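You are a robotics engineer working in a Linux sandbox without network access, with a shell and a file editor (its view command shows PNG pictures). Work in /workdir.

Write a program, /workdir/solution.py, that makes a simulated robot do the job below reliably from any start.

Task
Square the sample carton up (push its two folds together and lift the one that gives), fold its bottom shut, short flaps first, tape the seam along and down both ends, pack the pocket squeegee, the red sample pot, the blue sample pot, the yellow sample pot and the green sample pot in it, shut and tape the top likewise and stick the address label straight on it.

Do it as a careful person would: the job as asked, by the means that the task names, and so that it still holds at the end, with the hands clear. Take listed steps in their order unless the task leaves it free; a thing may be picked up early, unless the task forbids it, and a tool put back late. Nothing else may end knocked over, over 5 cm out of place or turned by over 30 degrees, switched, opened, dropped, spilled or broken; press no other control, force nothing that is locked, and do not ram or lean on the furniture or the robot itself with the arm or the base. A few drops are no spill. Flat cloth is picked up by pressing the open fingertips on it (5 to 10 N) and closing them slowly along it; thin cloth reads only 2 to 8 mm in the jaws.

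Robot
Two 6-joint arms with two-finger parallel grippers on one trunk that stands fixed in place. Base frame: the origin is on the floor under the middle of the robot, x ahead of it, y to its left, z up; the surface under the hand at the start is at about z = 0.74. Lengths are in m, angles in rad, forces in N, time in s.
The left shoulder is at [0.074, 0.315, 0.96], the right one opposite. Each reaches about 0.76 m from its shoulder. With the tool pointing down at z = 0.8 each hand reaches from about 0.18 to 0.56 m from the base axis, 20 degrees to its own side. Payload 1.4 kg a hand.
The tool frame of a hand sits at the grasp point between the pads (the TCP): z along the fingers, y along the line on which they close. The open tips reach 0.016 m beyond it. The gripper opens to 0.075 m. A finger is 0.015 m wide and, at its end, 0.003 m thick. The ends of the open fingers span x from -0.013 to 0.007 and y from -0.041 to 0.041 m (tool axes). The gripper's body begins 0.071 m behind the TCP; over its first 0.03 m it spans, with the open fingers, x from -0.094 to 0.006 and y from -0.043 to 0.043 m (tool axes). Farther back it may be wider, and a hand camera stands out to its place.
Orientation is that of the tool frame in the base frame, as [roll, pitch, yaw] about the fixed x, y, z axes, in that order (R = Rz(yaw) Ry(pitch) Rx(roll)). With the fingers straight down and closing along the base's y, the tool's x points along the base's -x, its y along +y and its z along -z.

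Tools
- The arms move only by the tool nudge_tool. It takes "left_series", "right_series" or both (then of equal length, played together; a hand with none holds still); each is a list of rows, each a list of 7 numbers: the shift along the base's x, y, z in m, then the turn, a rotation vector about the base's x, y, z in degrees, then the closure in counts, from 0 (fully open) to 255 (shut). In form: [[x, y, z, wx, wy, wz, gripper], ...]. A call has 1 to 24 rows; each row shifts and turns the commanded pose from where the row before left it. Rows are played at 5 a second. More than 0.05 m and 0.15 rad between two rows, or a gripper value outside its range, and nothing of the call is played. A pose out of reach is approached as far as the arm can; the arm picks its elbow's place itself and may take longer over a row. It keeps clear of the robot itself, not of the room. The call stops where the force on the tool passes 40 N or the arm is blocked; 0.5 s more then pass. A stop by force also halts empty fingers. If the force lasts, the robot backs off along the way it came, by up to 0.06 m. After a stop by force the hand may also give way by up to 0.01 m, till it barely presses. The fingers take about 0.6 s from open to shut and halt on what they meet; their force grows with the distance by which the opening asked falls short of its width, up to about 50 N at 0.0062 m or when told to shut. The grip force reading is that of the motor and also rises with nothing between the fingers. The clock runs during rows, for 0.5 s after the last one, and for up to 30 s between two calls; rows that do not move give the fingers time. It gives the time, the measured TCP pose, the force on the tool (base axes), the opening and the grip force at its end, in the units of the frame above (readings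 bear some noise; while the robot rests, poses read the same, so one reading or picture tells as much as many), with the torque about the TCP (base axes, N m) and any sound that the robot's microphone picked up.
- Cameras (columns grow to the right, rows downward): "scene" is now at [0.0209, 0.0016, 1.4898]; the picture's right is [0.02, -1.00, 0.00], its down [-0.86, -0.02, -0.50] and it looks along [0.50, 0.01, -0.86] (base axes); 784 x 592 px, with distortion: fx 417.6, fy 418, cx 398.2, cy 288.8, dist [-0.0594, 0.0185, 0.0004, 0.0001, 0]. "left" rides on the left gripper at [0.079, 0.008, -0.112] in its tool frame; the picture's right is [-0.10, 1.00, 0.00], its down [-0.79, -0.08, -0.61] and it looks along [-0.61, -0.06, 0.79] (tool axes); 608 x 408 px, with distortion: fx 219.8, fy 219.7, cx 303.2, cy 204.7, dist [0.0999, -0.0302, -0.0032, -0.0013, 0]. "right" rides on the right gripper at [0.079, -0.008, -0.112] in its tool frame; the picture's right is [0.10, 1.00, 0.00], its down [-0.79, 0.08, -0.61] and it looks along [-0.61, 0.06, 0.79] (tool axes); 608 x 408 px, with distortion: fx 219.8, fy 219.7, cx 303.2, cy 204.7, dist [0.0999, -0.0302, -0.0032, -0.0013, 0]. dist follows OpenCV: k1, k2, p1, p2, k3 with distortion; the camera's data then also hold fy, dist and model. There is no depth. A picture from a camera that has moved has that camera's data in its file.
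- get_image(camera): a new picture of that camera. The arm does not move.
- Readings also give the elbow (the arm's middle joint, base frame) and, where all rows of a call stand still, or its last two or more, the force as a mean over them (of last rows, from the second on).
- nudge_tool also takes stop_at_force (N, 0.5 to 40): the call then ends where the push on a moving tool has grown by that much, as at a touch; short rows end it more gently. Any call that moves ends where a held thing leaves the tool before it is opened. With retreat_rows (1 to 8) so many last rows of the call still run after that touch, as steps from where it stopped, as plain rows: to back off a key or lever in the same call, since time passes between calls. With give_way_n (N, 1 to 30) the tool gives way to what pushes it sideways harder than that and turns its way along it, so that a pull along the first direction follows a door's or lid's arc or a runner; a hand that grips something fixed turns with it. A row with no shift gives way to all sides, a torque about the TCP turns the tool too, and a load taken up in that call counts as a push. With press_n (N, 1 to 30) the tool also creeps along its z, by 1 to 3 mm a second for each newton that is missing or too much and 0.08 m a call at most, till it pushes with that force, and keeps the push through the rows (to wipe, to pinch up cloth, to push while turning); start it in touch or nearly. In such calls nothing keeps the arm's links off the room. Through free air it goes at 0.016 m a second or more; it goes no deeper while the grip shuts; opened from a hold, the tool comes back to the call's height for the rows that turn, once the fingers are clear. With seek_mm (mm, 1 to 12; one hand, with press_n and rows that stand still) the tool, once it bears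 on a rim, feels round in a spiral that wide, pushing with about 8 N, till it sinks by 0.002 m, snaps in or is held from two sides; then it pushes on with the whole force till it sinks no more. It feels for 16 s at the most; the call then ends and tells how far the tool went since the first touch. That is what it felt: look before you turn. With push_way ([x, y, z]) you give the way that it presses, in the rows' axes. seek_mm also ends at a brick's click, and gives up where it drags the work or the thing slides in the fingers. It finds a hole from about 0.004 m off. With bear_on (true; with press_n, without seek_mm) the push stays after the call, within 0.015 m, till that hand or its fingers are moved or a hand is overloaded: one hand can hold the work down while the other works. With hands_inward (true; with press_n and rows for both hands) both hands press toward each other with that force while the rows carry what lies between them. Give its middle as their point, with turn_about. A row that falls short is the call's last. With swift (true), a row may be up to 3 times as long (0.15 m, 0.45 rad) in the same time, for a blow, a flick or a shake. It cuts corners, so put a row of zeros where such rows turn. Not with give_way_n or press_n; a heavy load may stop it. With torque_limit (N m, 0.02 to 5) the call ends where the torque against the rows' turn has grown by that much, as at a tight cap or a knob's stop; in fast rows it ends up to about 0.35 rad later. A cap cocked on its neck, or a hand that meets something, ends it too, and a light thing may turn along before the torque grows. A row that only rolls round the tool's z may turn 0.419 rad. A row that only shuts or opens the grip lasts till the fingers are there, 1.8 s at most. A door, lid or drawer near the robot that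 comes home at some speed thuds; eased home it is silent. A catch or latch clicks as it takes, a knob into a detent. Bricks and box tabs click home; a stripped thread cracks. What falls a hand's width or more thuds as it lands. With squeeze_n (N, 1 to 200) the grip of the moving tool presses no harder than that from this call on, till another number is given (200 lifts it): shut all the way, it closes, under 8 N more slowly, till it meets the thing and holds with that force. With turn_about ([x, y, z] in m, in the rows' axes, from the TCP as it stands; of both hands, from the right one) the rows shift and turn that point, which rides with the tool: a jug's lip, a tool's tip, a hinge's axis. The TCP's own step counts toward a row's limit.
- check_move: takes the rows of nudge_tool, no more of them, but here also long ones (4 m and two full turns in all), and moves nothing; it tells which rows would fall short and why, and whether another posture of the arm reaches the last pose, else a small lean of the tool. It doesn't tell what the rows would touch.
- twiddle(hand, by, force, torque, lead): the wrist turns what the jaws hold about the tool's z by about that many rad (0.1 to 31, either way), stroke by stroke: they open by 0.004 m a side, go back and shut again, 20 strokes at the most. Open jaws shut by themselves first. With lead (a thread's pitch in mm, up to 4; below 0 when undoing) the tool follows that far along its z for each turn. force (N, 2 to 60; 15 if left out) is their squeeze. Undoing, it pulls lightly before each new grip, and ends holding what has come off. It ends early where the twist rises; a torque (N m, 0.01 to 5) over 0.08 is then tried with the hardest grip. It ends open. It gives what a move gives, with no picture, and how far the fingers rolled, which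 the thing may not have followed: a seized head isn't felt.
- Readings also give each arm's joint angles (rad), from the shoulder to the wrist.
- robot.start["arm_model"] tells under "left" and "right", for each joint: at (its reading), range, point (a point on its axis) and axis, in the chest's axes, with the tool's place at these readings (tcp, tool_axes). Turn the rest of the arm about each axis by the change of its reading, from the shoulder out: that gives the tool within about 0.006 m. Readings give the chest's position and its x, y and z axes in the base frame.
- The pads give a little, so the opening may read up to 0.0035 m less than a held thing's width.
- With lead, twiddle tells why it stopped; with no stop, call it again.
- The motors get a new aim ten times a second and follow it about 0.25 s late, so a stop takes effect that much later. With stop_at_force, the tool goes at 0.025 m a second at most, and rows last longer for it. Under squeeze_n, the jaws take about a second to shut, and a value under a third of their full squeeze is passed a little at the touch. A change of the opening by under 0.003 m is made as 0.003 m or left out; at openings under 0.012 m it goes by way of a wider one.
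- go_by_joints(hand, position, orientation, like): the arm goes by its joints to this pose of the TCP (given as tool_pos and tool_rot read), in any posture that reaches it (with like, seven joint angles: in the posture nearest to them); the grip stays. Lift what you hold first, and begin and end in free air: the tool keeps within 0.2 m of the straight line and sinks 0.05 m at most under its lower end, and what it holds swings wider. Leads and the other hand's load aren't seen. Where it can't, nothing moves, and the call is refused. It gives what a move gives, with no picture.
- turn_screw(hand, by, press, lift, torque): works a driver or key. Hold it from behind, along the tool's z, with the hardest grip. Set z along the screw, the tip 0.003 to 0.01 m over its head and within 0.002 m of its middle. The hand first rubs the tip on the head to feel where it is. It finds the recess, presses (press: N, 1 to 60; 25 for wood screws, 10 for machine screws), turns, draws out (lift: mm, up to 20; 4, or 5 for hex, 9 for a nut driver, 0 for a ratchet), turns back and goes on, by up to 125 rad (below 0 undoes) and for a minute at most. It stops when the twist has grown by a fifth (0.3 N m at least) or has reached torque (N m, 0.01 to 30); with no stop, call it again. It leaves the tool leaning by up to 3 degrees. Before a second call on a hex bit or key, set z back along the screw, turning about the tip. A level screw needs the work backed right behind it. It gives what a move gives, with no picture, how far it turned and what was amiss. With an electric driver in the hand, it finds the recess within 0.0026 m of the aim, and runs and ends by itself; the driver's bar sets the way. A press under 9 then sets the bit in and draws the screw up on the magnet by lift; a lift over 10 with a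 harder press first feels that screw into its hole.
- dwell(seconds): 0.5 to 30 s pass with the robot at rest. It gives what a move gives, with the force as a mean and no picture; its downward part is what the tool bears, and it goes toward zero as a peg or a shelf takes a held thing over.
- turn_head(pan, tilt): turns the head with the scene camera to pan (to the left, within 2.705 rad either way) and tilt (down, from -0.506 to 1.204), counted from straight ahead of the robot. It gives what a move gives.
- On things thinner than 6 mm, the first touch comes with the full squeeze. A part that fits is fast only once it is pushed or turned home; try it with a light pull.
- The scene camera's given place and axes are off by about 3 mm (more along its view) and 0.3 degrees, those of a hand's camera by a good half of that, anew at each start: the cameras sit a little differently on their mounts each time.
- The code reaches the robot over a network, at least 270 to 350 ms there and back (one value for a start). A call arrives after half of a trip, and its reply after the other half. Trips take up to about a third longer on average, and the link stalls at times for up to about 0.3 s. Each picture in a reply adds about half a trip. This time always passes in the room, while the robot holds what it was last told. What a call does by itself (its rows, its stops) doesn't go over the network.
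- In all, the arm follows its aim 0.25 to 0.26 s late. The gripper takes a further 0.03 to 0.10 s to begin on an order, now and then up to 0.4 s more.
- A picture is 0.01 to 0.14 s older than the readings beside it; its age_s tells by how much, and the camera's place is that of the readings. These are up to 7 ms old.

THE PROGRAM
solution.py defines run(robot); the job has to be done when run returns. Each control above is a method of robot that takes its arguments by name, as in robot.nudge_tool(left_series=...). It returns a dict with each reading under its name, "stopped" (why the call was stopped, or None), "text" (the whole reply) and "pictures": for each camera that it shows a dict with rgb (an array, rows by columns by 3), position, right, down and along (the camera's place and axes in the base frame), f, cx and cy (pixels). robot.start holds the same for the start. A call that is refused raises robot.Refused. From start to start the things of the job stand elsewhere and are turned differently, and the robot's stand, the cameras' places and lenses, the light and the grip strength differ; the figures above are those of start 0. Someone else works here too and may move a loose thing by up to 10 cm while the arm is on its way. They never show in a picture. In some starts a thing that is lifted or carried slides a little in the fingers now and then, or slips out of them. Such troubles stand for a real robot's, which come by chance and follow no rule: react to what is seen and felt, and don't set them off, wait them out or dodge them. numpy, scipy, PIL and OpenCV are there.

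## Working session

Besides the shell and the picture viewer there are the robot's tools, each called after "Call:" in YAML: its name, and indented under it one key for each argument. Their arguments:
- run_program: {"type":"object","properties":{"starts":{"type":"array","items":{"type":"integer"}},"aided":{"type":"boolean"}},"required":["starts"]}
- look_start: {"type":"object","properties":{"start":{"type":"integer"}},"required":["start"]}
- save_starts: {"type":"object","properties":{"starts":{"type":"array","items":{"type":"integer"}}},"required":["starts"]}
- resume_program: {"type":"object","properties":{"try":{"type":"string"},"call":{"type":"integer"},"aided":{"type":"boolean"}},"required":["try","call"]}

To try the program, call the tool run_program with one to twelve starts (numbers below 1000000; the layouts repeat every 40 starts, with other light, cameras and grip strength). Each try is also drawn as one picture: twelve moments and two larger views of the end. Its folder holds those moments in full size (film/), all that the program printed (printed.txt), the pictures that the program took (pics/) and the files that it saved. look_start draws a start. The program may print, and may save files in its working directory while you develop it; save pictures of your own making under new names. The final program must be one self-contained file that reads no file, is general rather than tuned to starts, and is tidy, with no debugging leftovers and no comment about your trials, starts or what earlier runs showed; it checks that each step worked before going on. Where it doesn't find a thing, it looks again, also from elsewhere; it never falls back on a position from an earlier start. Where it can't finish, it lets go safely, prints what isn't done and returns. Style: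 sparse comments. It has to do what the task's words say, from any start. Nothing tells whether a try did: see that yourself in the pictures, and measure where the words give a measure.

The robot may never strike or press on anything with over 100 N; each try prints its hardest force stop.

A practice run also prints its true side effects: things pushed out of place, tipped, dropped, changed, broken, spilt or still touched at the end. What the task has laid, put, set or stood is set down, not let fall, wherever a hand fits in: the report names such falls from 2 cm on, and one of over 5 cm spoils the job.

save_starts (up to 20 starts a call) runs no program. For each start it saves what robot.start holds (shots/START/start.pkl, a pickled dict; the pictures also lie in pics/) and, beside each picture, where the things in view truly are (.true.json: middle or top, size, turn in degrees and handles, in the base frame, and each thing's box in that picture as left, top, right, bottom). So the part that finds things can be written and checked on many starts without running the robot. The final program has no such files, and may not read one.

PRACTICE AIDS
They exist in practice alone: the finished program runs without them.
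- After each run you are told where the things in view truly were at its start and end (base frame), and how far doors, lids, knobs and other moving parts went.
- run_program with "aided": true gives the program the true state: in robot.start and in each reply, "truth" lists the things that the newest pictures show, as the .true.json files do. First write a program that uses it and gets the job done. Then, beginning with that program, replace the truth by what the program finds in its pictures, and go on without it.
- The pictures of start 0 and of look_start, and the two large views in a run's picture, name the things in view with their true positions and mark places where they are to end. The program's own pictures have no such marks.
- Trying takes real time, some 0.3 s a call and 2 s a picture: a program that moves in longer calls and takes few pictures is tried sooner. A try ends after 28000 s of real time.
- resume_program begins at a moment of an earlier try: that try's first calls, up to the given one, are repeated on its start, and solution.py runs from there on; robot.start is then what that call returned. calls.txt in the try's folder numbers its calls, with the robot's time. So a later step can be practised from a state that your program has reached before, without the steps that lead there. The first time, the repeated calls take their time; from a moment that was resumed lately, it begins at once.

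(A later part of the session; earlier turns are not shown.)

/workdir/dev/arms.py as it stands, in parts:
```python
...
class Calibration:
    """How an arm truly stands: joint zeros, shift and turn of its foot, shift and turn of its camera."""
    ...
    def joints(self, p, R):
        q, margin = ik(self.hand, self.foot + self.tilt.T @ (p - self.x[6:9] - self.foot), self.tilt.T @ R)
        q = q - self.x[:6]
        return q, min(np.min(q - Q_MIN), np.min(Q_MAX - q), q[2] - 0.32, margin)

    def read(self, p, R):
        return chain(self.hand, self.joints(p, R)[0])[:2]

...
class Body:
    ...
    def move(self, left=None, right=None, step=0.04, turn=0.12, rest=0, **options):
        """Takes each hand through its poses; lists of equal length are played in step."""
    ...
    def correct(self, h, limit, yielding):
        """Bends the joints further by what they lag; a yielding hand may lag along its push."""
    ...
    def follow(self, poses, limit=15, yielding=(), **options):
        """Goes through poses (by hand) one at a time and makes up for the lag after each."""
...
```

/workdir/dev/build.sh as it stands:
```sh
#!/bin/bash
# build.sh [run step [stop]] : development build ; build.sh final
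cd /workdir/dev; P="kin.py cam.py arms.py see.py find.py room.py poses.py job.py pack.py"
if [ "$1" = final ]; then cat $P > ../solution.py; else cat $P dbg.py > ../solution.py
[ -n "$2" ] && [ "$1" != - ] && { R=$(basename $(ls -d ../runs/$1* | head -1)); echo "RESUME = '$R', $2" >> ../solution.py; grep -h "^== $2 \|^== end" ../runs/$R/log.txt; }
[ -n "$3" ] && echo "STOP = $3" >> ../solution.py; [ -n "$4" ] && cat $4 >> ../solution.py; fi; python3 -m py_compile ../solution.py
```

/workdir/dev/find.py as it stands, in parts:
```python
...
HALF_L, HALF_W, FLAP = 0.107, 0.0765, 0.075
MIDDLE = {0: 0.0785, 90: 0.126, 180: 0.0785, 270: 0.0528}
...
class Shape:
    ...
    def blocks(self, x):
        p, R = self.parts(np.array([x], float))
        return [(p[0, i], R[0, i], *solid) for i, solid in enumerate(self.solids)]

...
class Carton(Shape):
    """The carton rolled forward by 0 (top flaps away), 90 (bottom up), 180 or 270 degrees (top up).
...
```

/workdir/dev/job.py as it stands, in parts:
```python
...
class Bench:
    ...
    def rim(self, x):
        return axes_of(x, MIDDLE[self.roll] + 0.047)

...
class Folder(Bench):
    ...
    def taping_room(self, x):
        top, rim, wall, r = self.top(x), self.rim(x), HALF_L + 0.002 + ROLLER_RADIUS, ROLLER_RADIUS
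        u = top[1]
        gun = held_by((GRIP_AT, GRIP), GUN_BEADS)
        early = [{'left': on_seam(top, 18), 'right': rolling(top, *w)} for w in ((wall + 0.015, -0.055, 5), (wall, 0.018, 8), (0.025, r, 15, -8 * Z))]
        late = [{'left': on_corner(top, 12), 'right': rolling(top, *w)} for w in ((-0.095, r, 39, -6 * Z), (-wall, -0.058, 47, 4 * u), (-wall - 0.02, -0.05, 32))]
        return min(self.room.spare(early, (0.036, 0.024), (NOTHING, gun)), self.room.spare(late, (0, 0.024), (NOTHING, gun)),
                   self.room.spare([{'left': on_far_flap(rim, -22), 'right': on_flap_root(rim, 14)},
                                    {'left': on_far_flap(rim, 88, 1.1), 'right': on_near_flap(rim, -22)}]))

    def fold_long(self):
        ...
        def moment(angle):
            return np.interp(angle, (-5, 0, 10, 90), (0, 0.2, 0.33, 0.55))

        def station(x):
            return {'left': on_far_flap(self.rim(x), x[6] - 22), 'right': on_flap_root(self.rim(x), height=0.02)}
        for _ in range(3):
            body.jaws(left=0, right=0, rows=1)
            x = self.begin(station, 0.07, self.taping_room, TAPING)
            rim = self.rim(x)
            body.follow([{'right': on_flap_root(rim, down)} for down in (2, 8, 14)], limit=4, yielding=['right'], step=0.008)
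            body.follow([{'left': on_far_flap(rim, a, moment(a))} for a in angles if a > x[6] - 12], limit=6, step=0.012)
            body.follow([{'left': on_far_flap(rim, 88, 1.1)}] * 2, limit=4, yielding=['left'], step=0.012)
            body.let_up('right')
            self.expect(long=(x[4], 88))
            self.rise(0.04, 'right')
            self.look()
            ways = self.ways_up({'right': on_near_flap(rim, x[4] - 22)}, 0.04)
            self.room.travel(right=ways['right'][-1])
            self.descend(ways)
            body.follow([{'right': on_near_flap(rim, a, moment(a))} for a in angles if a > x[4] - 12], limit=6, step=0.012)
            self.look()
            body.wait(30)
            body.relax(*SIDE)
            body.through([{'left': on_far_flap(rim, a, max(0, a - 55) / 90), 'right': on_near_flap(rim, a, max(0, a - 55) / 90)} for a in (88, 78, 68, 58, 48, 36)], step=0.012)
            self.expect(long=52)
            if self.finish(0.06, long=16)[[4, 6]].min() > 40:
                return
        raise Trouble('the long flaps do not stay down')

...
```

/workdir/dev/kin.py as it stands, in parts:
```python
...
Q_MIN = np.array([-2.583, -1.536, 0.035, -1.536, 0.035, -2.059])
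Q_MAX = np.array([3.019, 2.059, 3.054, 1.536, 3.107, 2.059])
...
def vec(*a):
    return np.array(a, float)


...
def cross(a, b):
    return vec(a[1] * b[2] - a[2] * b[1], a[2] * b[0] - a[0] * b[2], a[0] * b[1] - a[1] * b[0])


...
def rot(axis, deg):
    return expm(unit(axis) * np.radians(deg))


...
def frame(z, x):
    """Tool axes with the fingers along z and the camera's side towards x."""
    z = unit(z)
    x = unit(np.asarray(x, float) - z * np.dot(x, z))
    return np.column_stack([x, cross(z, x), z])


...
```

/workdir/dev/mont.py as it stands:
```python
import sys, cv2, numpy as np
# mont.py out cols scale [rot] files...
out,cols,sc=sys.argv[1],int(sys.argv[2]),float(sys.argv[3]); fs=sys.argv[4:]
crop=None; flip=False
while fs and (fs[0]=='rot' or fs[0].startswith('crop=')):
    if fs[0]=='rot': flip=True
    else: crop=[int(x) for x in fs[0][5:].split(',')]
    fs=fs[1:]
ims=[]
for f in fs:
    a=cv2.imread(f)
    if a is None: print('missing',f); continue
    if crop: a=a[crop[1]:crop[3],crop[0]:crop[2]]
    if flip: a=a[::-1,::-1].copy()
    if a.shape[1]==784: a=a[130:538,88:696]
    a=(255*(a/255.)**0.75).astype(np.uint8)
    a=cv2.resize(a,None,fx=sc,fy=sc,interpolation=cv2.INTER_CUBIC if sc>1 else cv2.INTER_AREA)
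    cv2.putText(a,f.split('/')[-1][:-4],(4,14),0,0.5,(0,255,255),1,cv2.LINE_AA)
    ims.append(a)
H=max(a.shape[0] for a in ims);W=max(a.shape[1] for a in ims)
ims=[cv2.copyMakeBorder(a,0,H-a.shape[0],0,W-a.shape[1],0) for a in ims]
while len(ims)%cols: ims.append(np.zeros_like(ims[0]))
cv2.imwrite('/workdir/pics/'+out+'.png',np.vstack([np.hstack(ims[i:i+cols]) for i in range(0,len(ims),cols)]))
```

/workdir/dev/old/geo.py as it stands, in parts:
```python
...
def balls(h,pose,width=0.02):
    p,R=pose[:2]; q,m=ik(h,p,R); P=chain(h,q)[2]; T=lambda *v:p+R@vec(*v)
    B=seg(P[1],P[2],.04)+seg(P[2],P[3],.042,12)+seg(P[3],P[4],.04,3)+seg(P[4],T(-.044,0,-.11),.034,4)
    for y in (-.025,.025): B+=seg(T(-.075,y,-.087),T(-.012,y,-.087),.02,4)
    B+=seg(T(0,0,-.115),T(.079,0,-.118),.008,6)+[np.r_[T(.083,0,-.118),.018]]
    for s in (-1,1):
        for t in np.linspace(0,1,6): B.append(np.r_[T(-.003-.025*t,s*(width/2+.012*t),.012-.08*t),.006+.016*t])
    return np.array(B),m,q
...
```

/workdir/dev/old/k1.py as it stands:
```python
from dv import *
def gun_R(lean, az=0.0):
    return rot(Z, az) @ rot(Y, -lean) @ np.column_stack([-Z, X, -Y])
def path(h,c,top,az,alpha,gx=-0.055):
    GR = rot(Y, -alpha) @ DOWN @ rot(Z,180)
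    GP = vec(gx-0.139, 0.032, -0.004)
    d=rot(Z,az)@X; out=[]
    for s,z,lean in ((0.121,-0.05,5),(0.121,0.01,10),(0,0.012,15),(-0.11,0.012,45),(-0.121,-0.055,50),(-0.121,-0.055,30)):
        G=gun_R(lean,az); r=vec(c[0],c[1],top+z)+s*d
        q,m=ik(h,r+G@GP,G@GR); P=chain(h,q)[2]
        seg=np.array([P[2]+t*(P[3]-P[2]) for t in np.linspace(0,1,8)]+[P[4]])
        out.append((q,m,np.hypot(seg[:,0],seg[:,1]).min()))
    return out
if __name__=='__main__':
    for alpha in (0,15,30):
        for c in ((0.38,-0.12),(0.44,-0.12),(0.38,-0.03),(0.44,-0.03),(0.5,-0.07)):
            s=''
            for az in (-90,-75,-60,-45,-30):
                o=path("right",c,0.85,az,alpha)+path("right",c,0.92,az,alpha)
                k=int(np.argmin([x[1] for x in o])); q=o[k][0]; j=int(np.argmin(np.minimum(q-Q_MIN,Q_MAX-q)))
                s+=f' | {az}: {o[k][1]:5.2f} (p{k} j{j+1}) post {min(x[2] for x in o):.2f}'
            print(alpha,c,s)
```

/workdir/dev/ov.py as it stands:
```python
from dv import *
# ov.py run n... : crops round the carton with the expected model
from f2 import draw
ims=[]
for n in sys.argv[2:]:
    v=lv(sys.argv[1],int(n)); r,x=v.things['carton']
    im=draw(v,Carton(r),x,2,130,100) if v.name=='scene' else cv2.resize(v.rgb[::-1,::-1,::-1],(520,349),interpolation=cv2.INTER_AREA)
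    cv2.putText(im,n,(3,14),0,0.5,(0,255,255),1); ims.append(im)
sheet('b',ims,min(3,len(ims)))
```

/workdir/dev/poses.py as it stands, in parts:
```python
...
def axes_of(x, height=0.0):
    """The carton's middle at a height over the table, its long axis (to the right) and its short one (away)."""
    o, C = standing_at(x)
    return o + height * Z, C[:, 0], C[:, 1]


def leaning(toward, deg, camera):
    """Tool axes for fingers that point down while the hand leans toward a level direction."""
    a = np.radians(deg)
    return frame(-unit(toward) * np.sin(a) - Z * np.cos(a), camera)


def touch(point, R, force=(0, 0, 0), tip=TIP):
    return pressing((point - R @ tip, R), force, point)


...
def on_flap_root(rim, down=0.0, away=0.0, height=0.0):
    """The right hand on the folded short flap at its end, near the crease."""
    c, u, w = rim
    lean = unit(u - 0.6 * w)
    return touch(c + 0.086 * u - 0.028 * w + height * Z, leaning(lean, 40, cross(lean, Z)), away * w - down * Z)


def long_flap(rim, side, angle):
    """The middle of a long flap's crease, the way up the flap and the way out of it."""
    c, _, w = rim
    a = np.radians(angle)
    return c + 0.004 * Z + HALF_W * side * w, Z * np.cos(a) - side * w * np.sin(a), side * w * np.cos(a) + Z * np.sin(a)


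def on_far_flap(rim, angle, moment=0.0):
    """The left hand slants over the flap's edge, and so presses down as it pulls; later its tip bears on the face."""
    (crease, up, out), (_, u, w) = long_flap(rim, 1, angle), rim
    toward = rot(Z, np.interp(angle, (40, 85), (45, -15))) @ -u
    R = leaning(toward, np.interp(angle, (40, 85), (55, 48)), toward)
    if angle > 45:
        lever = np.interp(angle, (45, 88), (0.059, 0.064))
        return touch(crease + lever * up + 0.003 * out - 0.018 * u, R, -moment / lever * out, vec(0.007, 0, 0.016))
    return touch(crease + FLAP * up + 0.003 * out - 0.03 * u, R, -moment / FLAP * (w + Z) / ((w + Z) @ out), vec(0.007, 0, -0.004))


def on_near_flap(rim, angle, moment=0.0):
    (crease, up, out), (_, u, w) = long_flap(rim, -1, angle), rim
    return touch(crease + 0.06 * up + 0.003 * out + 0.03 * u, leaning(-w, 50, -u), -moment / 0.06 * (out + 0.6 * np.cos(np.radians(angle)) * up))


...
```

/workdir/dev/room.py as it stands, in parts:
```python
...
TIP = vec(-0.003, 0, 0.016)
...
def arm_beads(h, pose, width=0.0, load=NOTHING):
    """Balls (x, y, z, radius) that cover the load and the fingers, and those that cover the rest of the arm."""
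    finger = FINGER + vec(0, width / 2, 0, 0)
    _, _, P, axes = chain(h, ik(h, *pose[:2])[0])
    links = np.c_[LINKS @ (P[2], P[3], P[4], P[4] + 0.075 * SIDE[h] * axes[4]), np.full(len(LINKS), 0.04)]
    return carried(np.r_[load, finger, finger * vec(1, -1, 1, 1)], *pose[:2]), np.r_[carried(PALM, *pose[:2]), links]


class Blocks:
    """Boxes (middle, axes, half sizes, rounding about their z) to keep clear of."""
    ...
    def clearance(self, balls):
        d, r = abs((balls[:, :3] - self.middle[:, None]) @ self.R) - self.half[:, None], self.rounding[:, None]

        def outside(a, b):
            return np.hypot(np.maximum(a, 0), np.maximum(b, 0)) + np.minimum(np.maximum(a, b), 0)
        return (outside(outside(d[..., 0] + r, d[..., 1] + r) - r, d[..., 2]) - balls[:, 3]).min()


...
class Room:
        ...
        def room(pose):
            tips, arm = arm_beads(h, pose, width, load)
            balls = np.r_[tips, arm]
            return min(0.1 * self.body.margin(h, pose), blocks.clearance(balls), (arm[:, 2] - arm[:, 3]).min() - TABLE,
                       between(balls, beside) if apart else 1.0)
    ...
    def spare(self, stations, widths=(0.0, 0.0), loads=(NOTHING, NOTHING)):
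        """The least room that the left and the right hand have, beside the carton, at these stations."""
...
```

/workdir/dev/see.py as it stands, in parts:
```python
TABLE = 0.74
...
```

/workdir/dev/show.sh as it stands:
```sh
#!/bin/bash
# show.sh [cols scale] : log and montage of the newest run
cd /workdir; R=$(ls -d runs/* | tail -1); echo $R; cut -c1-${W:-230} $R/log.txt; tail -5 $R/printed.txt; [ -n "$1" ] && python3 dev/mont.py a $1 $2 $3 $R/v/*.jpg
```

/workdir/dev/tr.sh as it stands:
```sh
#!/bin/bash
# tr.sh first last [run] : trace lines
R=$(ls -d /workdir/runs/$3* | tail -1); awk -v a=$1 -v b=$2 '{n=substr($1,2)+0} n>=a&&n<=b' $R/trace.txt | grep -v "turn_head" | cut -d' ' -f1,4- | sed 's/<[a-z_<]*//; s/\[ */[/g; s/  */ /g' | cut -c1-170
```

View /workdir/pics/b.png

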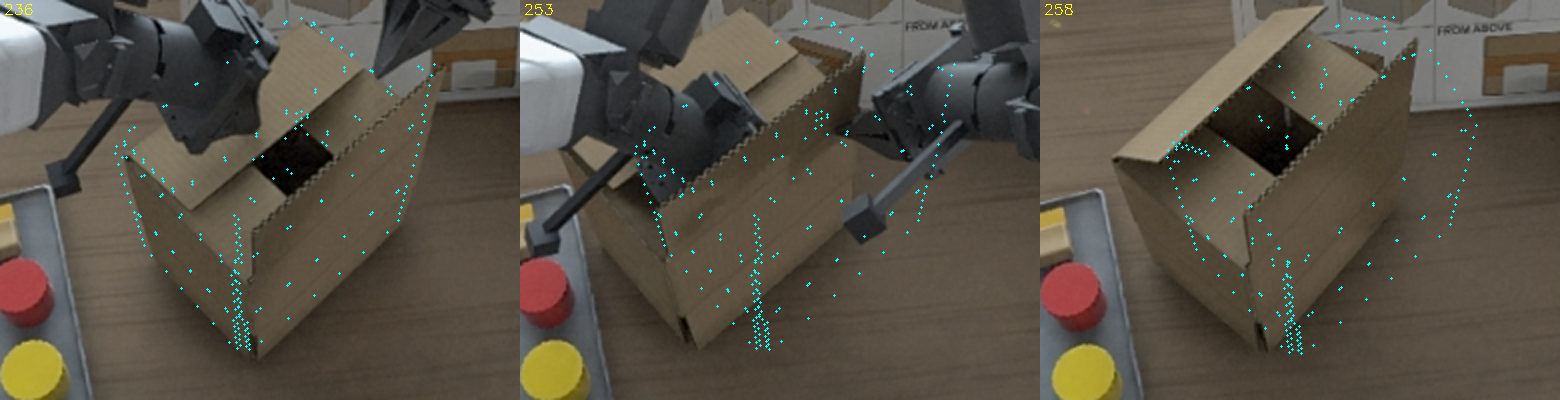

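```bash
cd /workdir/dev; python3 - <<'E'
s=open('poses.py').read()
old=s[s.index("def on_far_flap("):s.index("def on_near_flap(")]
s=s.replace(old,'''def on_far_flap(rim, angle, moment=0.0, pull=0.0):
    """The left hand slants over the flap's edge, and so presses down as it pulls; later its tip bears on the face."""
    (crease, up, out), (_, u, w) = long_flap(rim, 1, angle), rim
    toward = rot(Z, np.interp(angle, (35, 70), (45, -15))) @ -u
    R = leaning(toward, np.interp(angle, (35, 60, 85), (55, 44, 48)), cross(Z, toward))
    if angle > 45:
        return touch(crease + 0.057 * up + 0.003 * out + 0.012 * u, R, -moment / 0.057 * out - pull * w, vec(0.005, 0, 0.017))
    side = -0.005 * np.sign(R[2, 1])
    return touch(crease + FLAP * up + 0.003 * out, R, -moment / FLAP * (w + Z) / ((w + Z) @ out), vec(0.007, side, -0.004))


''')
s=s.replace("crease + 0.06 * up + 0.003 * out + 0.03 * u","crease + 0.062 * up + 0.003 * out + 0.04 * u").replace("-moment / 0.06 * (out + 0.6 *","-moment / 0.062 * (out + 0.4 *")
open('poses.py','w').write(s)
s=open('job.py').read()
s=s.replace("""            body.follow([{'right': on_flap_root(rim, down)} for down in (2, 8, 14)], limit=4, yielding=['right'], step=0.008)
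            body.follow([{'left': on_far_flap(rim, a, moment(a))} for a in angles if a > x[6] - 12], limit=6, step=0.012)
            body.follow([{'left': on_far_flap(rim, 88, 1.1)}] * 2, limit=4, yielding=['left'], step=0.012)
""","""            body.follow([{'right': on_flap_root(rim, down)} for down in (2, 9, 16)], limit=4, yielding=['right'], step=0.008)
            body.follow([{'left': on_far_flap(rim, a, moment(a))} for a in angles if a > x[6] - 12], limit=6, step=0.012)
            body.follow([{'left': on_far_flap(rim, 88, m)} for m in (0.8, 1.05)], limit=4, yielding=['left'], step=0.012)
""")
s=s.replace("""            body.follow([{'right': on_near_flap(rim, a, moment(a))} for a in angles if a > x[4] - 12], limit=6, step=0.012)
""","""            for a in angles:
                if a > x[4] - 12:
                    body.move(left=on_far_flap(rim, 88, 1.05, 12 * moment(a) * np.cos(np.radians(a))), right=on_near_flap(rim, a, moment(a)), step=0.012)
                    body.correct('right', 6, False)
""")
s=s.replace("on_far_flap(rim, 88, 1.1), 'right'","on_far_flap(rim, 88, 1.05), 'right'").replace("on_flap_root(rim, 14)","on_flap_root(rim, 16)")
open('job.py','w').write(s)
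E
sed -i 's/round(cal\[\(.*\)\].joints(\*p\[:2\])\[1\],2)/float(round(cal[\1].joints(*p[:2])[1],2))/' k1.py; python3 k1.py; ./build.sh 053 4 8
```

```text
90 [(-22, 0.24, 71, 6, 113), (0, 0.19, 60, 2, 111), (20, 0.15, 48, 2, 111), (40, 0.24, 38, 2, 109), (46, 0.38, 34, -1, 105), (55, 0.62, 36, 0, 99), (64, 0.86, 36, 0, 94), (73, 1.03, 27, 1, 90), (88, 1.01, 17, 0, 86)]
90 [(-22, 0.66, 12, 93, 131), (0, 0.74, 12, 79, 112), (20, 0.76, 12, 83, 93), (40, 0.74, 12, 87, 72), (55, 0.73, 12, 77, 57), (70, 0.72, 12, 61, 44), (88, 0.72, 12, 43, 37)]
270 [(-22, 0.24, 71, 6, 113), (0, 0.19, 60, 2, 111), (20, 0.15, 48, 2, 111), (40, 0.24, 38, 2, 109), (46, 0.38, 34, -1, 105), (55, 0.62, 36, 0, 99), (64, 0.86, 36, 0, 94), (73, 1.03, 27, 1, 90), (88, 1.01, 17, 0, 86)]
270 [(-22, 0.45, 12, 93, 131), (0, 0.54, 12, 79, 112), (20, 0.6, 12, 83, 93), (40, 0.65, 12, 87, 72), (55, 0.68, 12, 77, 57), (70, 0.69, 12, 61, 44), (88, 0.68, 12, 43, 37)]
== 4 fold the long bottom flaps call 197 t=475 real 374
```

```bash
cd /workdir/dev; python3 - <<'E'
s=open('poses.py').read()
s=s.replace("(55, 44, 48)), cross(Z, toward))","(55, 44, 48)), rot(Z, np.interp(angle, (35, 70), (55, 90))) @ toward)")
open('poses.py','w').write(s)
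s=open('job.py').read()
s=s.replace("self.room.spare([{'left': on_far_flap(rim, -22), 'right': on_flap_root(rim, 16)},","self.room.spare([{'left': on_far_flap(rim, -22), 'right': on_flap_root(rim, 16)}, {'left': on_far_flap(rim, 30, 0.4)},")
open('job.py','w').write(s)
E
python3 k1.py | sed -n '1p;3p'; ./build.sh 053 4 8
```

```text
90 [(-22, 0.62, 49, 11, 120), (0, 0.57, 35, 2, 118), (20, 0.53, 23, 2, 120), (40, 0.57, 19, 2, 108), (46, 0.66, 18, -1, 104), (55, 0.8, 26, 0, 99), (64, 0.94, 36, 0, 94), (73, 1.03, 27, 1, 90), (88, 1.01, 17, 0, 86)]
270 [(-22, 0.62, 49, 11, 120), (0, 0.57, 35, 2, 118), (20, 0.53, 23, 2, 120), (40, 0.57, 19, 2, 108), (46, 0.66, 18, -1, 104), (55, 0.8, 26, 0, 99), (64, 0.94, 36, 0, 94), (73, 1.03, 27, 1, 90), (88, 1.01, 17, 0, 86)]
== 4 fold the long bottom flaps call 197 t=475 real 374
```

Call:
resume_program:
  try: "053_start16"
  call: 197
  aided: true

```text
start 16: the program ran to its end; ended at 685 s after 90 calls; force stops 0; side effects: parcel back bottom is still touched; parcel front bottom is still touched; picture: runs/056_start16/film.png
truly, at the start (base frame, m): sample carton middle [0.407, -0.03, 0.742], turned -85.0 degrees; pocket squeegee middle [0.456, 0.258, 0.755], turned 105.0 degrees; sample carton inside top [0.363, -0.034, 0.818], turned -85.0 degrees; red sample pot middle [0.387, 0.2, 0.765], turned 90.0 degrees; blue sample pot middle [0.37, 0.285, 0.765], turned 99.0 degrees; yellow sample pot middle [0.304, 0.183, 0.765], turned 108.0 degrees; green sample pot middle [0.287, 0.268, 0.765], turned 117.0 degrees; address label middle [0.483, -0.394, 0.815], turned -91.0 degrees; sample carton front bottom flap middle [0.319, -0.038, 0.742], turned to 0.0 degrees (shut 90.0, open 0.0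); sample carton left bottom flap middle [0.32, -0.007, 0.748], turned to 0.0 degrees (shut 90.0, open 0.0); sample carton back bottom flap middle [0.331, -0.187, 0.751], turned to 0.0 degrees (shut 90.0, open 0.0); goods tray middle [0.379, 0.243, 0.746], turned 102.0 degrees; sample carton left wall middle [0.405, 0.0, 0.748], turned to 2.0 degrees (shut 90.0, open 0.0); sample carton back wall middle [0.419, -0.18, 0.751], turned to 178.0 degrees (shut 90.0, open 0.0); sample carton left top flap middle [0.49, 0.006, 0.748], turned to 0.0 degrees (shut 90.0, open 0.0); sample carton front top flap middle [0.496, -0.023, 0.742], turned to 0.0 degrees (shut 90.0, open 0.0)
truly, at the end (base frame, m): sample carton middle [0.268, -0.291, 0.87], turned -3.0 degrees; pocket squeegee middle [0.456, 0.258, 0.755], turned 105.0 degrees; sample carton inside top [0.27, -0.214, 0.915], turned -3.0 degrees; red sample pot middle [0.387, 0.2, 0.765], turned 90.0 degrees; blue sample pot middle [0.37, 0.285, 0.765], turned 99.0 degrees; yellow sample pot middle [0.304, 0.183, 0.765], turned 108.0 degrees; green sample pot middle [0.287, 0.268, 0.765], turned 117.0 degrees; address label middle [0.483, -0.394, 0.815], turned -91.0 degrees; sample carton front bottom flap middle [0.265, -0.275, 0.956], turned to 25.2 degrees (shut 90.0, open 0.0); sample carton back bottom flap middle [0.265, -0.174, 0.931], turned to 74.9 degrees (shut 90.0, open 0.0); sample carton right bottom flap middle [0.335, -0.218, 0.92], turned to 91.2 degrees (shut 90.0, open 0.0); sample carton back wall middle [0.269, -0.137, 0.87], turned to 87.8 degrees (shut 90.0, open 0.0); sample carton front top flap middle [0.273, -0.289, 0.782], turned to 2.8 degrees (shut 90.0, open 0.0); sample carton right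 top flap middle [0.38, -0.219, 0.791], turned to -0.0 degrees (shut 90.0, open 0.0); sample carton back top flap middle [0.274, -0.137, 0.782], turned to 0.3 degrees (shut 90.0, open 0.0); red tape gun middle [0.407, -0.555, 0.769], turned 7.0 degrees
truly, parts that move: sample carton front bottom flap turns from 90 (shut) to 0 (open) degrees: 0 at the start, -1.5 to 86.9 on the way, 25.2 at the end; sample carton left bottom flap turns from 90 (shut) to 0 (open) degrees: 0 at the start, 0 to 91.1 on the way, 90.2 at the end; sample carton back bottom flap turns from 90 (shut) to 0 (open) degrees: 0 at the start, -1.3 to 87.8 on the way, 74.9 at the end; sample carton left wall turns from 90 (shut) to 0 (open) degrees: 2 at the start, 2 to 92.4 on the way, 92.2 at the end; sample carton back wall turns from 90 (shut) to 0 (open) degrees: 178 at the start, 87.6 to 178 on the way, 87.8 at the end; sample carton left top flap turns from 90 (shut) to 0 (open) degrees: 0 at the start, 0 to 1.3 on the way, 1.3 at the end; sample carton front top flap turns from 90 (shut) to 0 (open) degrees: 0 at the start, 0 to 8.8 on the way, 2.8 at the end; sample carton right wall turns from 90 (shut) to 0 (open) degrees: 88.3 at the start, 87.4 to 91.5 on the way, 91.5 at the end
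```

```bash
cd /workdir/dev; ./show.sh
```

```text
runs/056_start16
== 4 fold the long bottom flaps call 197 t=476 real 1
  #210 see_carton [442 -40 -53.0 88.7 0 88 0 88] 0.68  | T 
  arranged [442 -40 -53.0] need 22 stand 19
  #212 in_place [439 -40 -54.0 88.7 0 88 0 88] 0.67  | T [441 -42 866] 34.9 bw=91 lb=91 lw=89 rb=92
  #236 look [410 -87 866] -27.3 bb=22 bw=93 lb=91 lw=87 rb=92 rw=87
  #254 look [ 397 -140  866] 61.3 bb=22 bw=88 Fb=80 lb=90 lw=92 rb=92
  #259 see_carton [400 -132 -31.5 88.7 49 88 17 88] 0.84  | T Fb=48 lb=90 rb=92
  !! #263 begin<take<carry right margin -0.39 at 19/27 j4
  !! #265 descend<begin<take right margin -0.49 at 2/3 j4
  !! #266 descend<begin<take right margin -0.49 at 0/1 j4
  !! #267 descend<begin<take right margin -0.49 at 0/1 j4
  !! #268 take<carry<arrange right margin -0.48 at 0/2 j4
  !! #269 carry<arrange<begin right margin -0.51 at 0/5 j4
  !! #271 rise<finish<put right margin -0.07 at 2/3 j4
  #273 see_carton [338 -141 -17.3 88.7 49 88 17 88] 0.83  | T Fb=48 lb=90 lw=89 rb=91
  !! #276 begin<take<carry left margin -0.45 at 27/28 j6
  !! #276 begin<take<carry right margin -0.50 at 19/28 j4
  #277 in_place [308 -167 -0.0 88.7 49 88 17 88] 0.84  | T [ 309 -167  866] 88.5 bb=21 bw=92 Fb=48 lb=90 lw=88 rb=91
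  !! #279 park<begin<take right margin 0.00 at 0/28 j4
  #280 see_carton [309 -167 -0.3 88.7 49 88 17 88] 0.76  | T Fb=48 lb=90 lw=87 rb=91
  #282 nudge_tool ['left hand out of reach, approached as far as the arm can: row 13 (row 13: the arm would meet the other arm; short by 0.05 m and 0.14 rad)']
  !! #282 begin<take<carry left margin -0.99 at 28/29 j4
  #284 nudge_tool ['left hand out of reach, approached as far as the arm can: row 1 (row 1: the arm would meet the other arm; short by 0.02 m and 0.052 rad)']
  !! #284 begin<take<carry left margin -0.99 at 2/3 j4
  #286 nudge_tool ['left hand out of reach, approached as far as the arm can: row 1 (row 1: the arm would meet the other arm; short by 0.013 m and 0.035 rad)']
  !! #286 begin<take<carry left margin -0.99 at 1/2 j4
~~~~~~~~~~~~~~~^^^^^^
  File "solution.py", line 1520, in carry
    x, pitch = self.take(lambda x: self.clamp_pitch(self.roll, x, spot)[1])
               ~~~~~~~~~^^^^^^^^^^^^^^^^^^^^^^^^^^^^^^^^^^^^^^^^^^^^^^^^^^^
  File "solution.py", line 1506, in take
    x = self.begin(lambda x: clamp(x, height, pitch(x), 0, 0.02), 0.08, need, usual)
  File "solution.py", line 1450, in begin
    self.room.travel(**{h: way[-1] for h, way in ways.items()})
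    ~~~~~~~~~~~~~~~~^^^^^^^^^^^^^^^^^^^^^^^^^^^^^^^^^^^^^^^^^^^
  File "solution.py", line 1060, in travel
    self.travel(**{h: goals[h]})
    ~~~~~~~~~~~^^^^^^^^^^^^^^^^^
  File "solution.py", line 1062, in travel
    self.arrive({h: way for h, (way, _) in ways.items()})
    ~~~~~~~~~~~^^^^^^^^^^^^^^^^^^^^^^^^^^^^^^^^^^^^^^^^^^
  File "solution.py", line 1071, in arrive
    raise Trouble('an arm is blocked')
<run_path>.Trouble: an arm is blocked
```

```bash
cd /workdir/dev; ./tr.sh 218 252 | cut -c1-150; python3 ov.py 056 236 254 259
```

```text
#218 fold_long t=524 | l [536 29 990] lag [0 0 1] 0d F [0 2 0] w0 | r [470 -138 915] lag [0 -2 -10] 1d F [3 0 16] w0 
#219 fold_long t=526 | l [523 17 990] lag [1 -1 -5] 0d F [5 -4 0] w0 | r [470 -137 915] lag [0 -2 -10] 1d F [1 1 15] w0 
#220 fold_long t=527 | l [509 9 989] lag [-5 -3 -7] 2d F [7 -1 2] w0 | r [470 -137 915] lag [0 -2 -10] 1d F [1 0 14] w0 
#221 fold_long t=528 | l [503 6 990] lag [-5 -1 -6] 1d F [4 -1 4] w0 | r [470 -137 915] lag [0 -2 -10] 1d F [2 0 15] w0 
#222 fold_long t=529 | l [499 4 989] lag [-1 2 -5] 1d F [2 3 1] w0 | r [469 -138 915] lag [-1 -2 -10] 1d F [0 -1 14] w0 
#223 fold_long t=530 | l [495 1 991] lag [2 5 -1] 1d F [8 -2 3] w0 | r [468 -138 916] lag [-2 -2 -10] 1d F [1 0 15] w0 
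#224 fold_long t=532 | l [488 -4 990] lag [4 6 3] 1d F [5 3 5] w0 | r [467 -139 915] lag [-3 -3 -10] 1d F [0 -2 14] w0 
#225 fold_long t=533 | l [478 -14 985] lag [1 2 3] 1d F [3 2 5] w0 | r [467 -139 915] lag [-3 -4 -10] 1d F [1 0 15] w0 
#226 fold_long t=535 | l [462 -27 971] lag [-9 -10 0] 3d F [2 4 4] w0 | r [465 -139 916] lag [-5 -4 -10] 1d F [1 -1 15] w0 
#227 fold_long t=536 | l [464 -26 967] lag [-6 -7 3] 2d F [-1 2 4] w0 | r [465 -139 915] lag [-5 -4 -10] 1d F [0 1 15] w0 
#228 fold_long t=537 | l [480 -7 950] lag [12 14 -8] 4d F [6 2 4] w0 | r [465 -139 916] lag [-5 -4 -10] 1d F [0 -2 14] w0 
#229 fold_long t=539 | l [482 -5 935] lag [14 17 -14] 5d F [3 4 3] w0 | r [459 -141 916] lag [-11 -5 -10] 3d F [0 0 14] w0 
#230 fold_long t=540 | l [449 -10 906] lag [-17 13 -34] 8d F [8 3 3] w0 | r [463 -143 913] lag [-7 -8 -12] 3d F [-2 -1 13] w0 
#231 fold_long t=541 | l [457 -13 905] lag [-9 11 -28] 6d F [7 1 0] w0 | r [469 -145 911] lag [-1 -9 -14] 2d F [0 -3 14] w0 
#232 fold_long t=543 | l [447 -7 890] lag [-18 17 -43] 9d F [7 -1 0] w0 | r [471 -145 911] lag [1 -9 -14] 2d F [0 -2 14] w0 
#233 fold_long t=545 | l [418 13 834] lag [-48 37 -100] 19d F [0 0 0] w0 | r [472 -146 909] lag [2 -10 -16] 2d F [0 0 13] w0 
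#234 fold_long t=546 | l [418 13 834] lag [-48 37 -100] 19d F [-1 0 2] w0 | r [468 -144 914] lag [-4 2 5] 1d F [6 0 1] w0 
#235 rise t=548 | l [418 13 834] lag [-47 37 -100] 19d F [0 0 0] w0 | r [471 -144 954] lag [-1 1 5] 1d F [-11 0 -3] w0 
#237 fold_long t=553 | l [418 13 834] lag [-48 37 -100] 19d F [0 0 0] w0 | r [373 -143 1027] lag [0 -5 3] 0d F [4 0 3] w0 
#238 descend t=554 | l [418 13 834] lag [-48 37 -100] 19d F [0 0 1] w0 | r [375 -138 996] lag [2 0 12] 2d F [0 -1 4] w0 
#239 descend t=555 | l [418 13 834] lag [-48 37 -100] 19d F [0 0 1] w0 | r [376 -137 995] lag [3 2 12] 2d F [-1 -1 4] w0 
#240 descend t=556 | l [418 13 834] lag [-47 37 -100] 19d F [0 0 0] w0 | r [377 -135 994] lag [4 3 11] 3d F [-2 -1 6] w0 
#241 fold_long t=557 | l [411 20 824] lag [-54 44 -109] 22d F [0 0 0] w0 | r [387 -126 990] lag [2 4 2] 2d F [-5 -1 2] w0 
#242 fold_long t=558 | l [403 16 824] lag [-62 40 -109] 23d F [1 0 1] w0 | r [395 -125 989] lag [3 -1 -1] 1d F [-4 -2 -1] w0 
#243 fold_long t=560 | l [399 14 824] lag [-66 38 -109] 23d F [0 0 1] w0 | r [397 -123 987] lag [1 -2 -2] 1d F [-2 -2 4] w0 
#244 fold_long t=561 | l [395 13 824] lag [-70 36 -109] 23d F [0 1 1] w0 | r [402 -117 985] lag [-1 -1 -4] 1d F [-2 -1 3] w0 
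#245 fold_long t=562 | l [395 13 824] lag [-71 36 -109] 23d F [3 1 0] w0 | r [407 -113 983] lag [-2 -2 -4] 1d F [-3 -2 5] w0 
#246 fold_long t=563 | l [394 13 823] lag [-71 37 -110] 24d F [2 1 -1] w0 | r [412 -107 982] lag [-3 -1 -1] 0d F [-4 -2 5] w0 
#247 fold_long t=564 | l [394 13 823] lag [-71 37 -110] 24d F [-3 2 0] w0 | r [422 -101 980] lag [0 0 2] 1d F [-4 -1 7] w0 
#248 fold_long t=565 | l [393 13 822] lag [-72 37 -112] 24d F [-1 2 0] w0 | r [431 -97 979] lag [3 0 6] 1d F [-3 -2 12] w0 
#249 fold_long t=566 | l [396 13 823] lag [-70 37 -110] 24d F [4 -1 -2] w0 | r [437 -92 978] lag [4 1 12] 3d F [-4 -1 14] w0 
#250 fold_long t=568 | l [399 13 823] lag [-67 37 -110] 23d F [3 -2 0] w0 | r [443 -84 973] lag [5 6 16] 4d F [-2 0 13] w0 
#251 fold_long t=569 | l [401 15 821] lag [-64 39 -112] 23d F [-3 2 0] w0 | r [417 -98 905] lag [-24 -10 -43] 9d F [2 2 4] w0 
#252 fold_long t=570 | l [403 18 821] lag [-62 41 -112] 23d F [0 1 1] w0 | r [420 -98 909] lag [-23 -12 -31] 8d F [-3 0 4] w0 
```

View /workdir/pics/b.png

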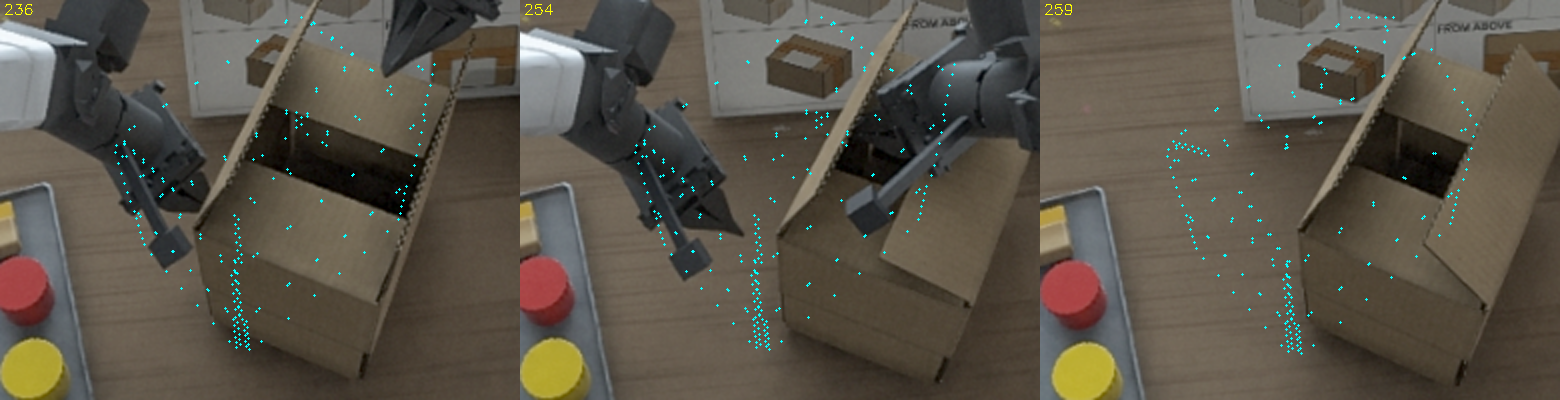

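```bash
cd /workdir/dev; cat > k2.py <<'E'
from dv import *
def by_end(rim,angle,lam,back=0):
    (crease,up,out),(_,u,w)=long_flap(rim,1,angle),rim
    R=rot(out,0)@frame(u*np.sin(np.radians(lam))-up*np.cos(np.radians(lam)),-up)
    return touch(crease+.048*up-(.072+back)*u,R)
cal=Calibration('left')
for roll in (90,270):
 for x0 in ((.44,-.05,-53),(.38,-.1,-66),(.47,-.12,-42),(.38,0,-54)):
  for lam in (60,70,80,90):
    x=vec(*x0,90,0,90,0,90); rim=axes_of(x,MIDDLE[roll]+.047); out=[]
    for a,back in ((0,.04),(0,0),(30,0),(55,0),(80,0),(50,.04)):
        p=by_end(rim,a,lam,back); y=x.copy(); y[6]=a; B=Carton(roll).blocks(y); cr,up,_=long_flap(rim,1,a)
        B=[b for b in B if np.linalg.norm(b[0]-(cr+.0375*up))>.012]
        q,m=cal.joints(*p[:2]); t,arm=arm_beads('left',p,.003 if back==0 else .025)
        out.append(f'{m:.2f}j{int(np.argmin(np.minimum(q-Q_MIN,Q_MAX-q)))+1}/{1000*Blocks(B).clearance(np.r_[t,arm]):.0f}/{1000*((arm[:,2]-arm[:,3]).min()-TABLE):.0f}')
    print(roll,x0,lam,*out)
E
python3 k2.py
```

```text
90 (0.44, -0.05, -53) 60 0.85j3/44/198 0.98j3/40/198 0.74j3/35/193 0.57j3/6/181 0.16j4/-0/152 0.45j3/20/184
90 (0.44, -0.05, -53) 70 0.67j3/43/171 0.79j3/40/171 0.60j3/35/169 0.46j3/22/165 0.03j4/2/149 0.33j3/19/166
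90 (0.44, -0.05, -53) 80 0.51j3/42/144 0.64j3/39/144 0.49j3/34/146 0.31j4/21/150 -0.07j4/1/146 0.26j3/18/149
90 (0.44, -0.05, -53) 90 0.28j4/41/120 0.32j4/39/120 0.23j4/32/125 0.06j4/17/136 -0.15j4/0/143 0.03j4/17/134
90 (0.38, -0.1, -66) 60 0.91j3/44/198 1.01j5/40/198 0.74j3/35/193 0.54j3/6/181 0.12j4/-0/152 0.43j3/20/184
90 (0.38, -0.1, -66) 70 0.73j3/43/171 0.84j3/40/171 0.61j3/35/169 0.45j3/22/165 0.01j4/2/149 0.33j3/19/166
90 (0.38, -0.1, -66) 80 0.57j3/42/144 0.69j3/39/144 0.51j3/34/146 0.31j4/21/150 -0.08j4/1/146 0.27j3/18/149
90 (0.38, -0.1, -66) 90 0.30j4/41/120 0.34j4/39/120 0.24j4/32/125 0.07j4/17/136 -0.14j4/0/143 0.04j4/17/134
90 (0.47, -0.12, -42) 60 0.94j3/44/198 1.11j3/40/198 1.04j3/35/193 0.86j5/6/181 0.45j4/-0/152 0.82j3/20/184
90 (0.47, -0.12, -42) 70 0.75j3/43/171 0.91j3/40/171 0.86j3/35/169 0.70j4/22/165 0.29j4/2/149 0.66j3/19/166
90 (0.47, -0.12, -42) 80 0.59j3/42/144 0.75j4/39/144 0.65j4/34/146 0.44j4/21/150 0.16j4/1/146 0.42j4/18/149
90 (0.47, -0.12, -42) 90 0.31j4/41/120 0.36j4/39/120 0.31j4/32/125 0.20j4/17/136 0.06j4/0/143 0.14j4/17/134
90 (0.38, 0, -54) 60 0.64j3/44/198 0.73j3/40/198 0.48j3/35/193 0.28j3/6/181 -0.05j4/-0/152 0.19j3/20/184
90 (0.38, 0, -54) 70 0.46j3/43/171 0.54j3/40/171 0.33j3/35/169 0.16j3/22/165 -0.22j4/2/149 0.07j3/19/166
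90 (0.38, 0, -54) 80 0.29j3/42/144 0.38j3/39/144 0.21j3/34/146 0.09j3/21/150 -0.37j4/1/146 -0.02j3/18/149
90 (0.38, 0, -54) 90 0.16j3/41/120 0.26j4/39/120 0.14j3/32/125 -0.11j4/17/136 -0.47j4/0/143 -0.10j4/17/134
270 (0.44, -0.05, -53) 60 0.68j3/44/125 0.82j3/40/125 0.61j3/35/119 0.43j4/6/108 -0.15j4/-0/78 0.35j3/20/111
270 (0.44, -0.05, -53) 70 0.53j3/43/97 0.67j3/40/97 0.50j3/35/96 0.16j4/22/92 -0.29j4/2/76 0.15j4/19/93
270 (0.44, -0.05, -53) 80 0.36j4/42/71 0.41j4/39/71 0.20j4/34/73 -0.09j4/21/77 -0.40j4/1/73 -0.16j4/18/76
270 (0.44, -0.05, -53) 90 -0.13j4/41/47 -0.03j4/39/47 -0.15j4/32/52 -0.31j4/17/63 -0.46j4/0/70 -0.44j4/17/60
270 (0.38, -0.1, -66) 60 0.74j3/44/125 0.87j3/40/125 0.61j3/35/119 0.40j4/6/108 -0.20j4/-0/78 0.33j3/20/111
270 (0.38, -0.1, -66) 70 0.59j3/43/97 0.72j3/40/97 0.51j3/35/96 0.15j4/22/92 -0.32j4/2/76 0.15j4/19/93
270 (0.38, -0.1, -66) 80 0.43j4/42/71 0.46j4/39/71 0.23j4/34/73 -0.09j4/21/77 -0.41j4/1/73 -0.14j4/18/76
270 (0.38, -0.1, -66) 90 -0.08j4/41/47 0.01j4/39/47 -0.13j4/32/52 -0.29j4/17/63 -0.45j4/0/70 -0.40j4/17/60
270 (0.47, -0.12, -42) 60 0.78j3/44/125 0.96j3/40/125 0.92j3/35/119 0.73j4/6/108 0.24j4/-0/78 0.73j4/20/111
270 (0.47, -0.12, -42) 70 0.62j3/43/97 0.80j3/40/97 0.68j4/35/96 0.42j4/22/92 0.07j4/2/76 0.39j4/19/93
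270 (0.47, -0.12, -42) 80 0.35j4/42/71 0.43j4/39/71 0.33j4/34/73 0.15j4/21/77 -0.07j4/1/73 0.08j4/18/76
270 (0.47, -0.12, -42) 90 -0.06j4/41/47 0.05j4/39/47 0.00j4/32/52 -0.08j4/17/63 -0.18j4/0/70 -0.20j4/17/60
270 (0.38, 0, -54) 60 0.44j3/44/125 0.54j3/40/125 0.30j3/35/119 0.19j3/6/108 -0.50j4/-0/78 0.04j3/20/111
270 (0.38, 0, -54) 70 0.28j3/43/97 0.39j3/40/97 0.19j3/35/96 -0.10j4/22/92 -0.70j4/2/76 -0.12j4/19/93
270 (0.38, 0, -54) 80 0.17j3/42/71 0.28j3/39/71 0.02j4/34/73 -0.44j4/21/77 -0.83j4/1/73 -0.60j4/18/76
270 (0.38, 0, -54) 90 -0.37j4/41/47 -0.25j4/39/47 -0.45j4/32/52 -0.70j4/17/63 -0.89j4/0/70 -0.93j4/17/60
```

```bash
cd /workdir/dev; cat > k3.py <<'E'
from dv import *
def hf(rim,angle,beta,lam,s,sign):
    (crease,up,out),(_,u,w)=long_flap(rim,1,angle),rim
    z=leaning(rot(Z,-beta)@-u,lam,X)[:,2]
    return touch(crease+.06*up+.003*out+s*u,frame(z,sign*cross(out,z))), np.degrees(np.arccos(-z@out))
cal=Calibration('left')
for sign in (1,-1):
 for roll in (90,270):
  for a in (-15,0,20,45,70,88):
    res=[]
    for beta in range(0,70,8):
      for lam in range(30,80,5):
        m=1;cl=1
        for x0 in ((.44,-.05,-53),(.38,-.1,-66),(.46,-.12,-42)):
            x=vec(*x0,90,0,90,0,90); rim=axes_of(x,MIDDLE[roll]+.047)
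            p,th=hf(rim,a,beta,lam,.055,sign); m=min(m,cal.joints(*p[:2])[1])
        if m<0 or th>72+max(0,-a) or th<25: continue
        t,arm=arm_beads('left',p); balls=np.r_[t,arm]; balls=balls[np.linalg.norm(balls[:,:3]-(p[0]+p[1]@TIP),axis=1)>.03]
        for near in ((0,30,55,75,88) if a==88 else (0,)):
            y=x.copy(); y[6]=a; y[4]=near; cl=min(cl,Blocks(Carton(roll).blocks(y)).clearance(balls))
        res.append((round(min(m*.1,cl*2),4),beta,lam,round(th),round(m,2),round(cl*1000),round(p[1][:,0]@rim[2],1)))
    print(sign,roll,a,[tuple(map(float,r[1:])) for r in sorted(res)[::-1][:2]])
E
python3 k3.py
```

```text
1 90 -15 [(32.0, 75.0, 65.0, 0.4, 7.0, -0.2), (32.0, 70.0, 67.0, 0.34, 6.0, -0.2)]
1 90 0 [(40.0, 75.0, 52.0, 0.31, 14.0, -0.0), (32.0, 75.0, 59.0, 0.42, 10.0, 0.0)]
1 90 20 [(40.0, 70.0, 47.0, 0.41, 16.0, 0.3), (40.0, 75.0, 48.0, 0.34, 15.0, 0.3)]
1 90 45 [(40.0, 55.0, 39.0, 0.36, 18.0, 0.7), (32.0, 55.0, 45.0, 0.51, 17.0, 0.7)]
1 90 70 [(8.0, 45.0, 46.0, 0.49, 17.0, 0.9), (16.0, 45.0, 43.0, 0.5, 17.0, 0.9)]
1 90 88 [(8.0, 35.0, 35.0, 0.21, -6.0, 1.0), (16.0, 35.0, 34.0, 0.06, -7.0, 1.0)]
1 270 -15 [(40.0, 75.0, 58.0, 0.27, 11.0, -0.2), (32.0, 75.0, 65.0, 0.4, 7.0, -0.2)]
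1 270 0 [(40.0, 75.0, 52.0, 0.31, 14.0, -0.0), (40.0, 70.0, 53.0, 0.34, 13.0, 0.0)]
1 270 20 [(40.0, 60.0, 46.0, 0.38, 17.0, 0.3), (40.0, 65.0, 46.0, 0.49, 17.0, 0.3)]
1 270 45 [(40.0, 50.0, 37.0, 0.39, 19.0, 0.7), (32.0, 50.0, 42.0, 0.54, 18.0, 0.7)]
1 270 70 [(8.0, 40.0, 41.0, 0.49, 19.0, 0.9), (16.0, 40.0, 39.0, 0.51, 18.0, 0.9)]
1 270 88 [(16.0, 30.0, 30.0, 0.06, -5.0, 1.0), (8.0, 35.0, 35.0, 0.21, -6.0, 1.0)]
-1 90 -15 []
-1 90 0 []
-1 90 20 []
-1 90 45 [(40.0, 65.0, 45.0, 0.13, 12.0, -0.7), (40.0, 60.0, 42.0, 0.13, 13.0, -0.7)]
-1 90 70 [(24.0, 40.0, 36.0, 0.32, 15.0, -0.9), (32.0, 45.0, 38.0, 0.28, 15.0, -0.9)]
-1 90 88 [(16.0, 40.0, 39.0, 0.34, 14.0, -1.0), (8.0, 40.0, 40.0, 0.45, 14.0, -1.0)]
-1 270 -15 []
-1 270 0 []
-1 270 20 []
-1 270 45 [(48.0, 75.0, 46.0, 0.2, 12.0, -0.6), (48.0, 70.0, 43.0, 0.14, 13.0, -0.7)]
-1 270 70 [(32.0, 40.0, 33.0, 0.33, 16.0, -0.9), (24.0, 40.0, 36.0, 0.36, 15.0, -0.9)]
-1 270 88 [(16.0, 35.0, 34.0, 0.33, 16.0, -1.0), (8.0, 35.0, 35.0, 0.44, 15.0, -1.0)]
```

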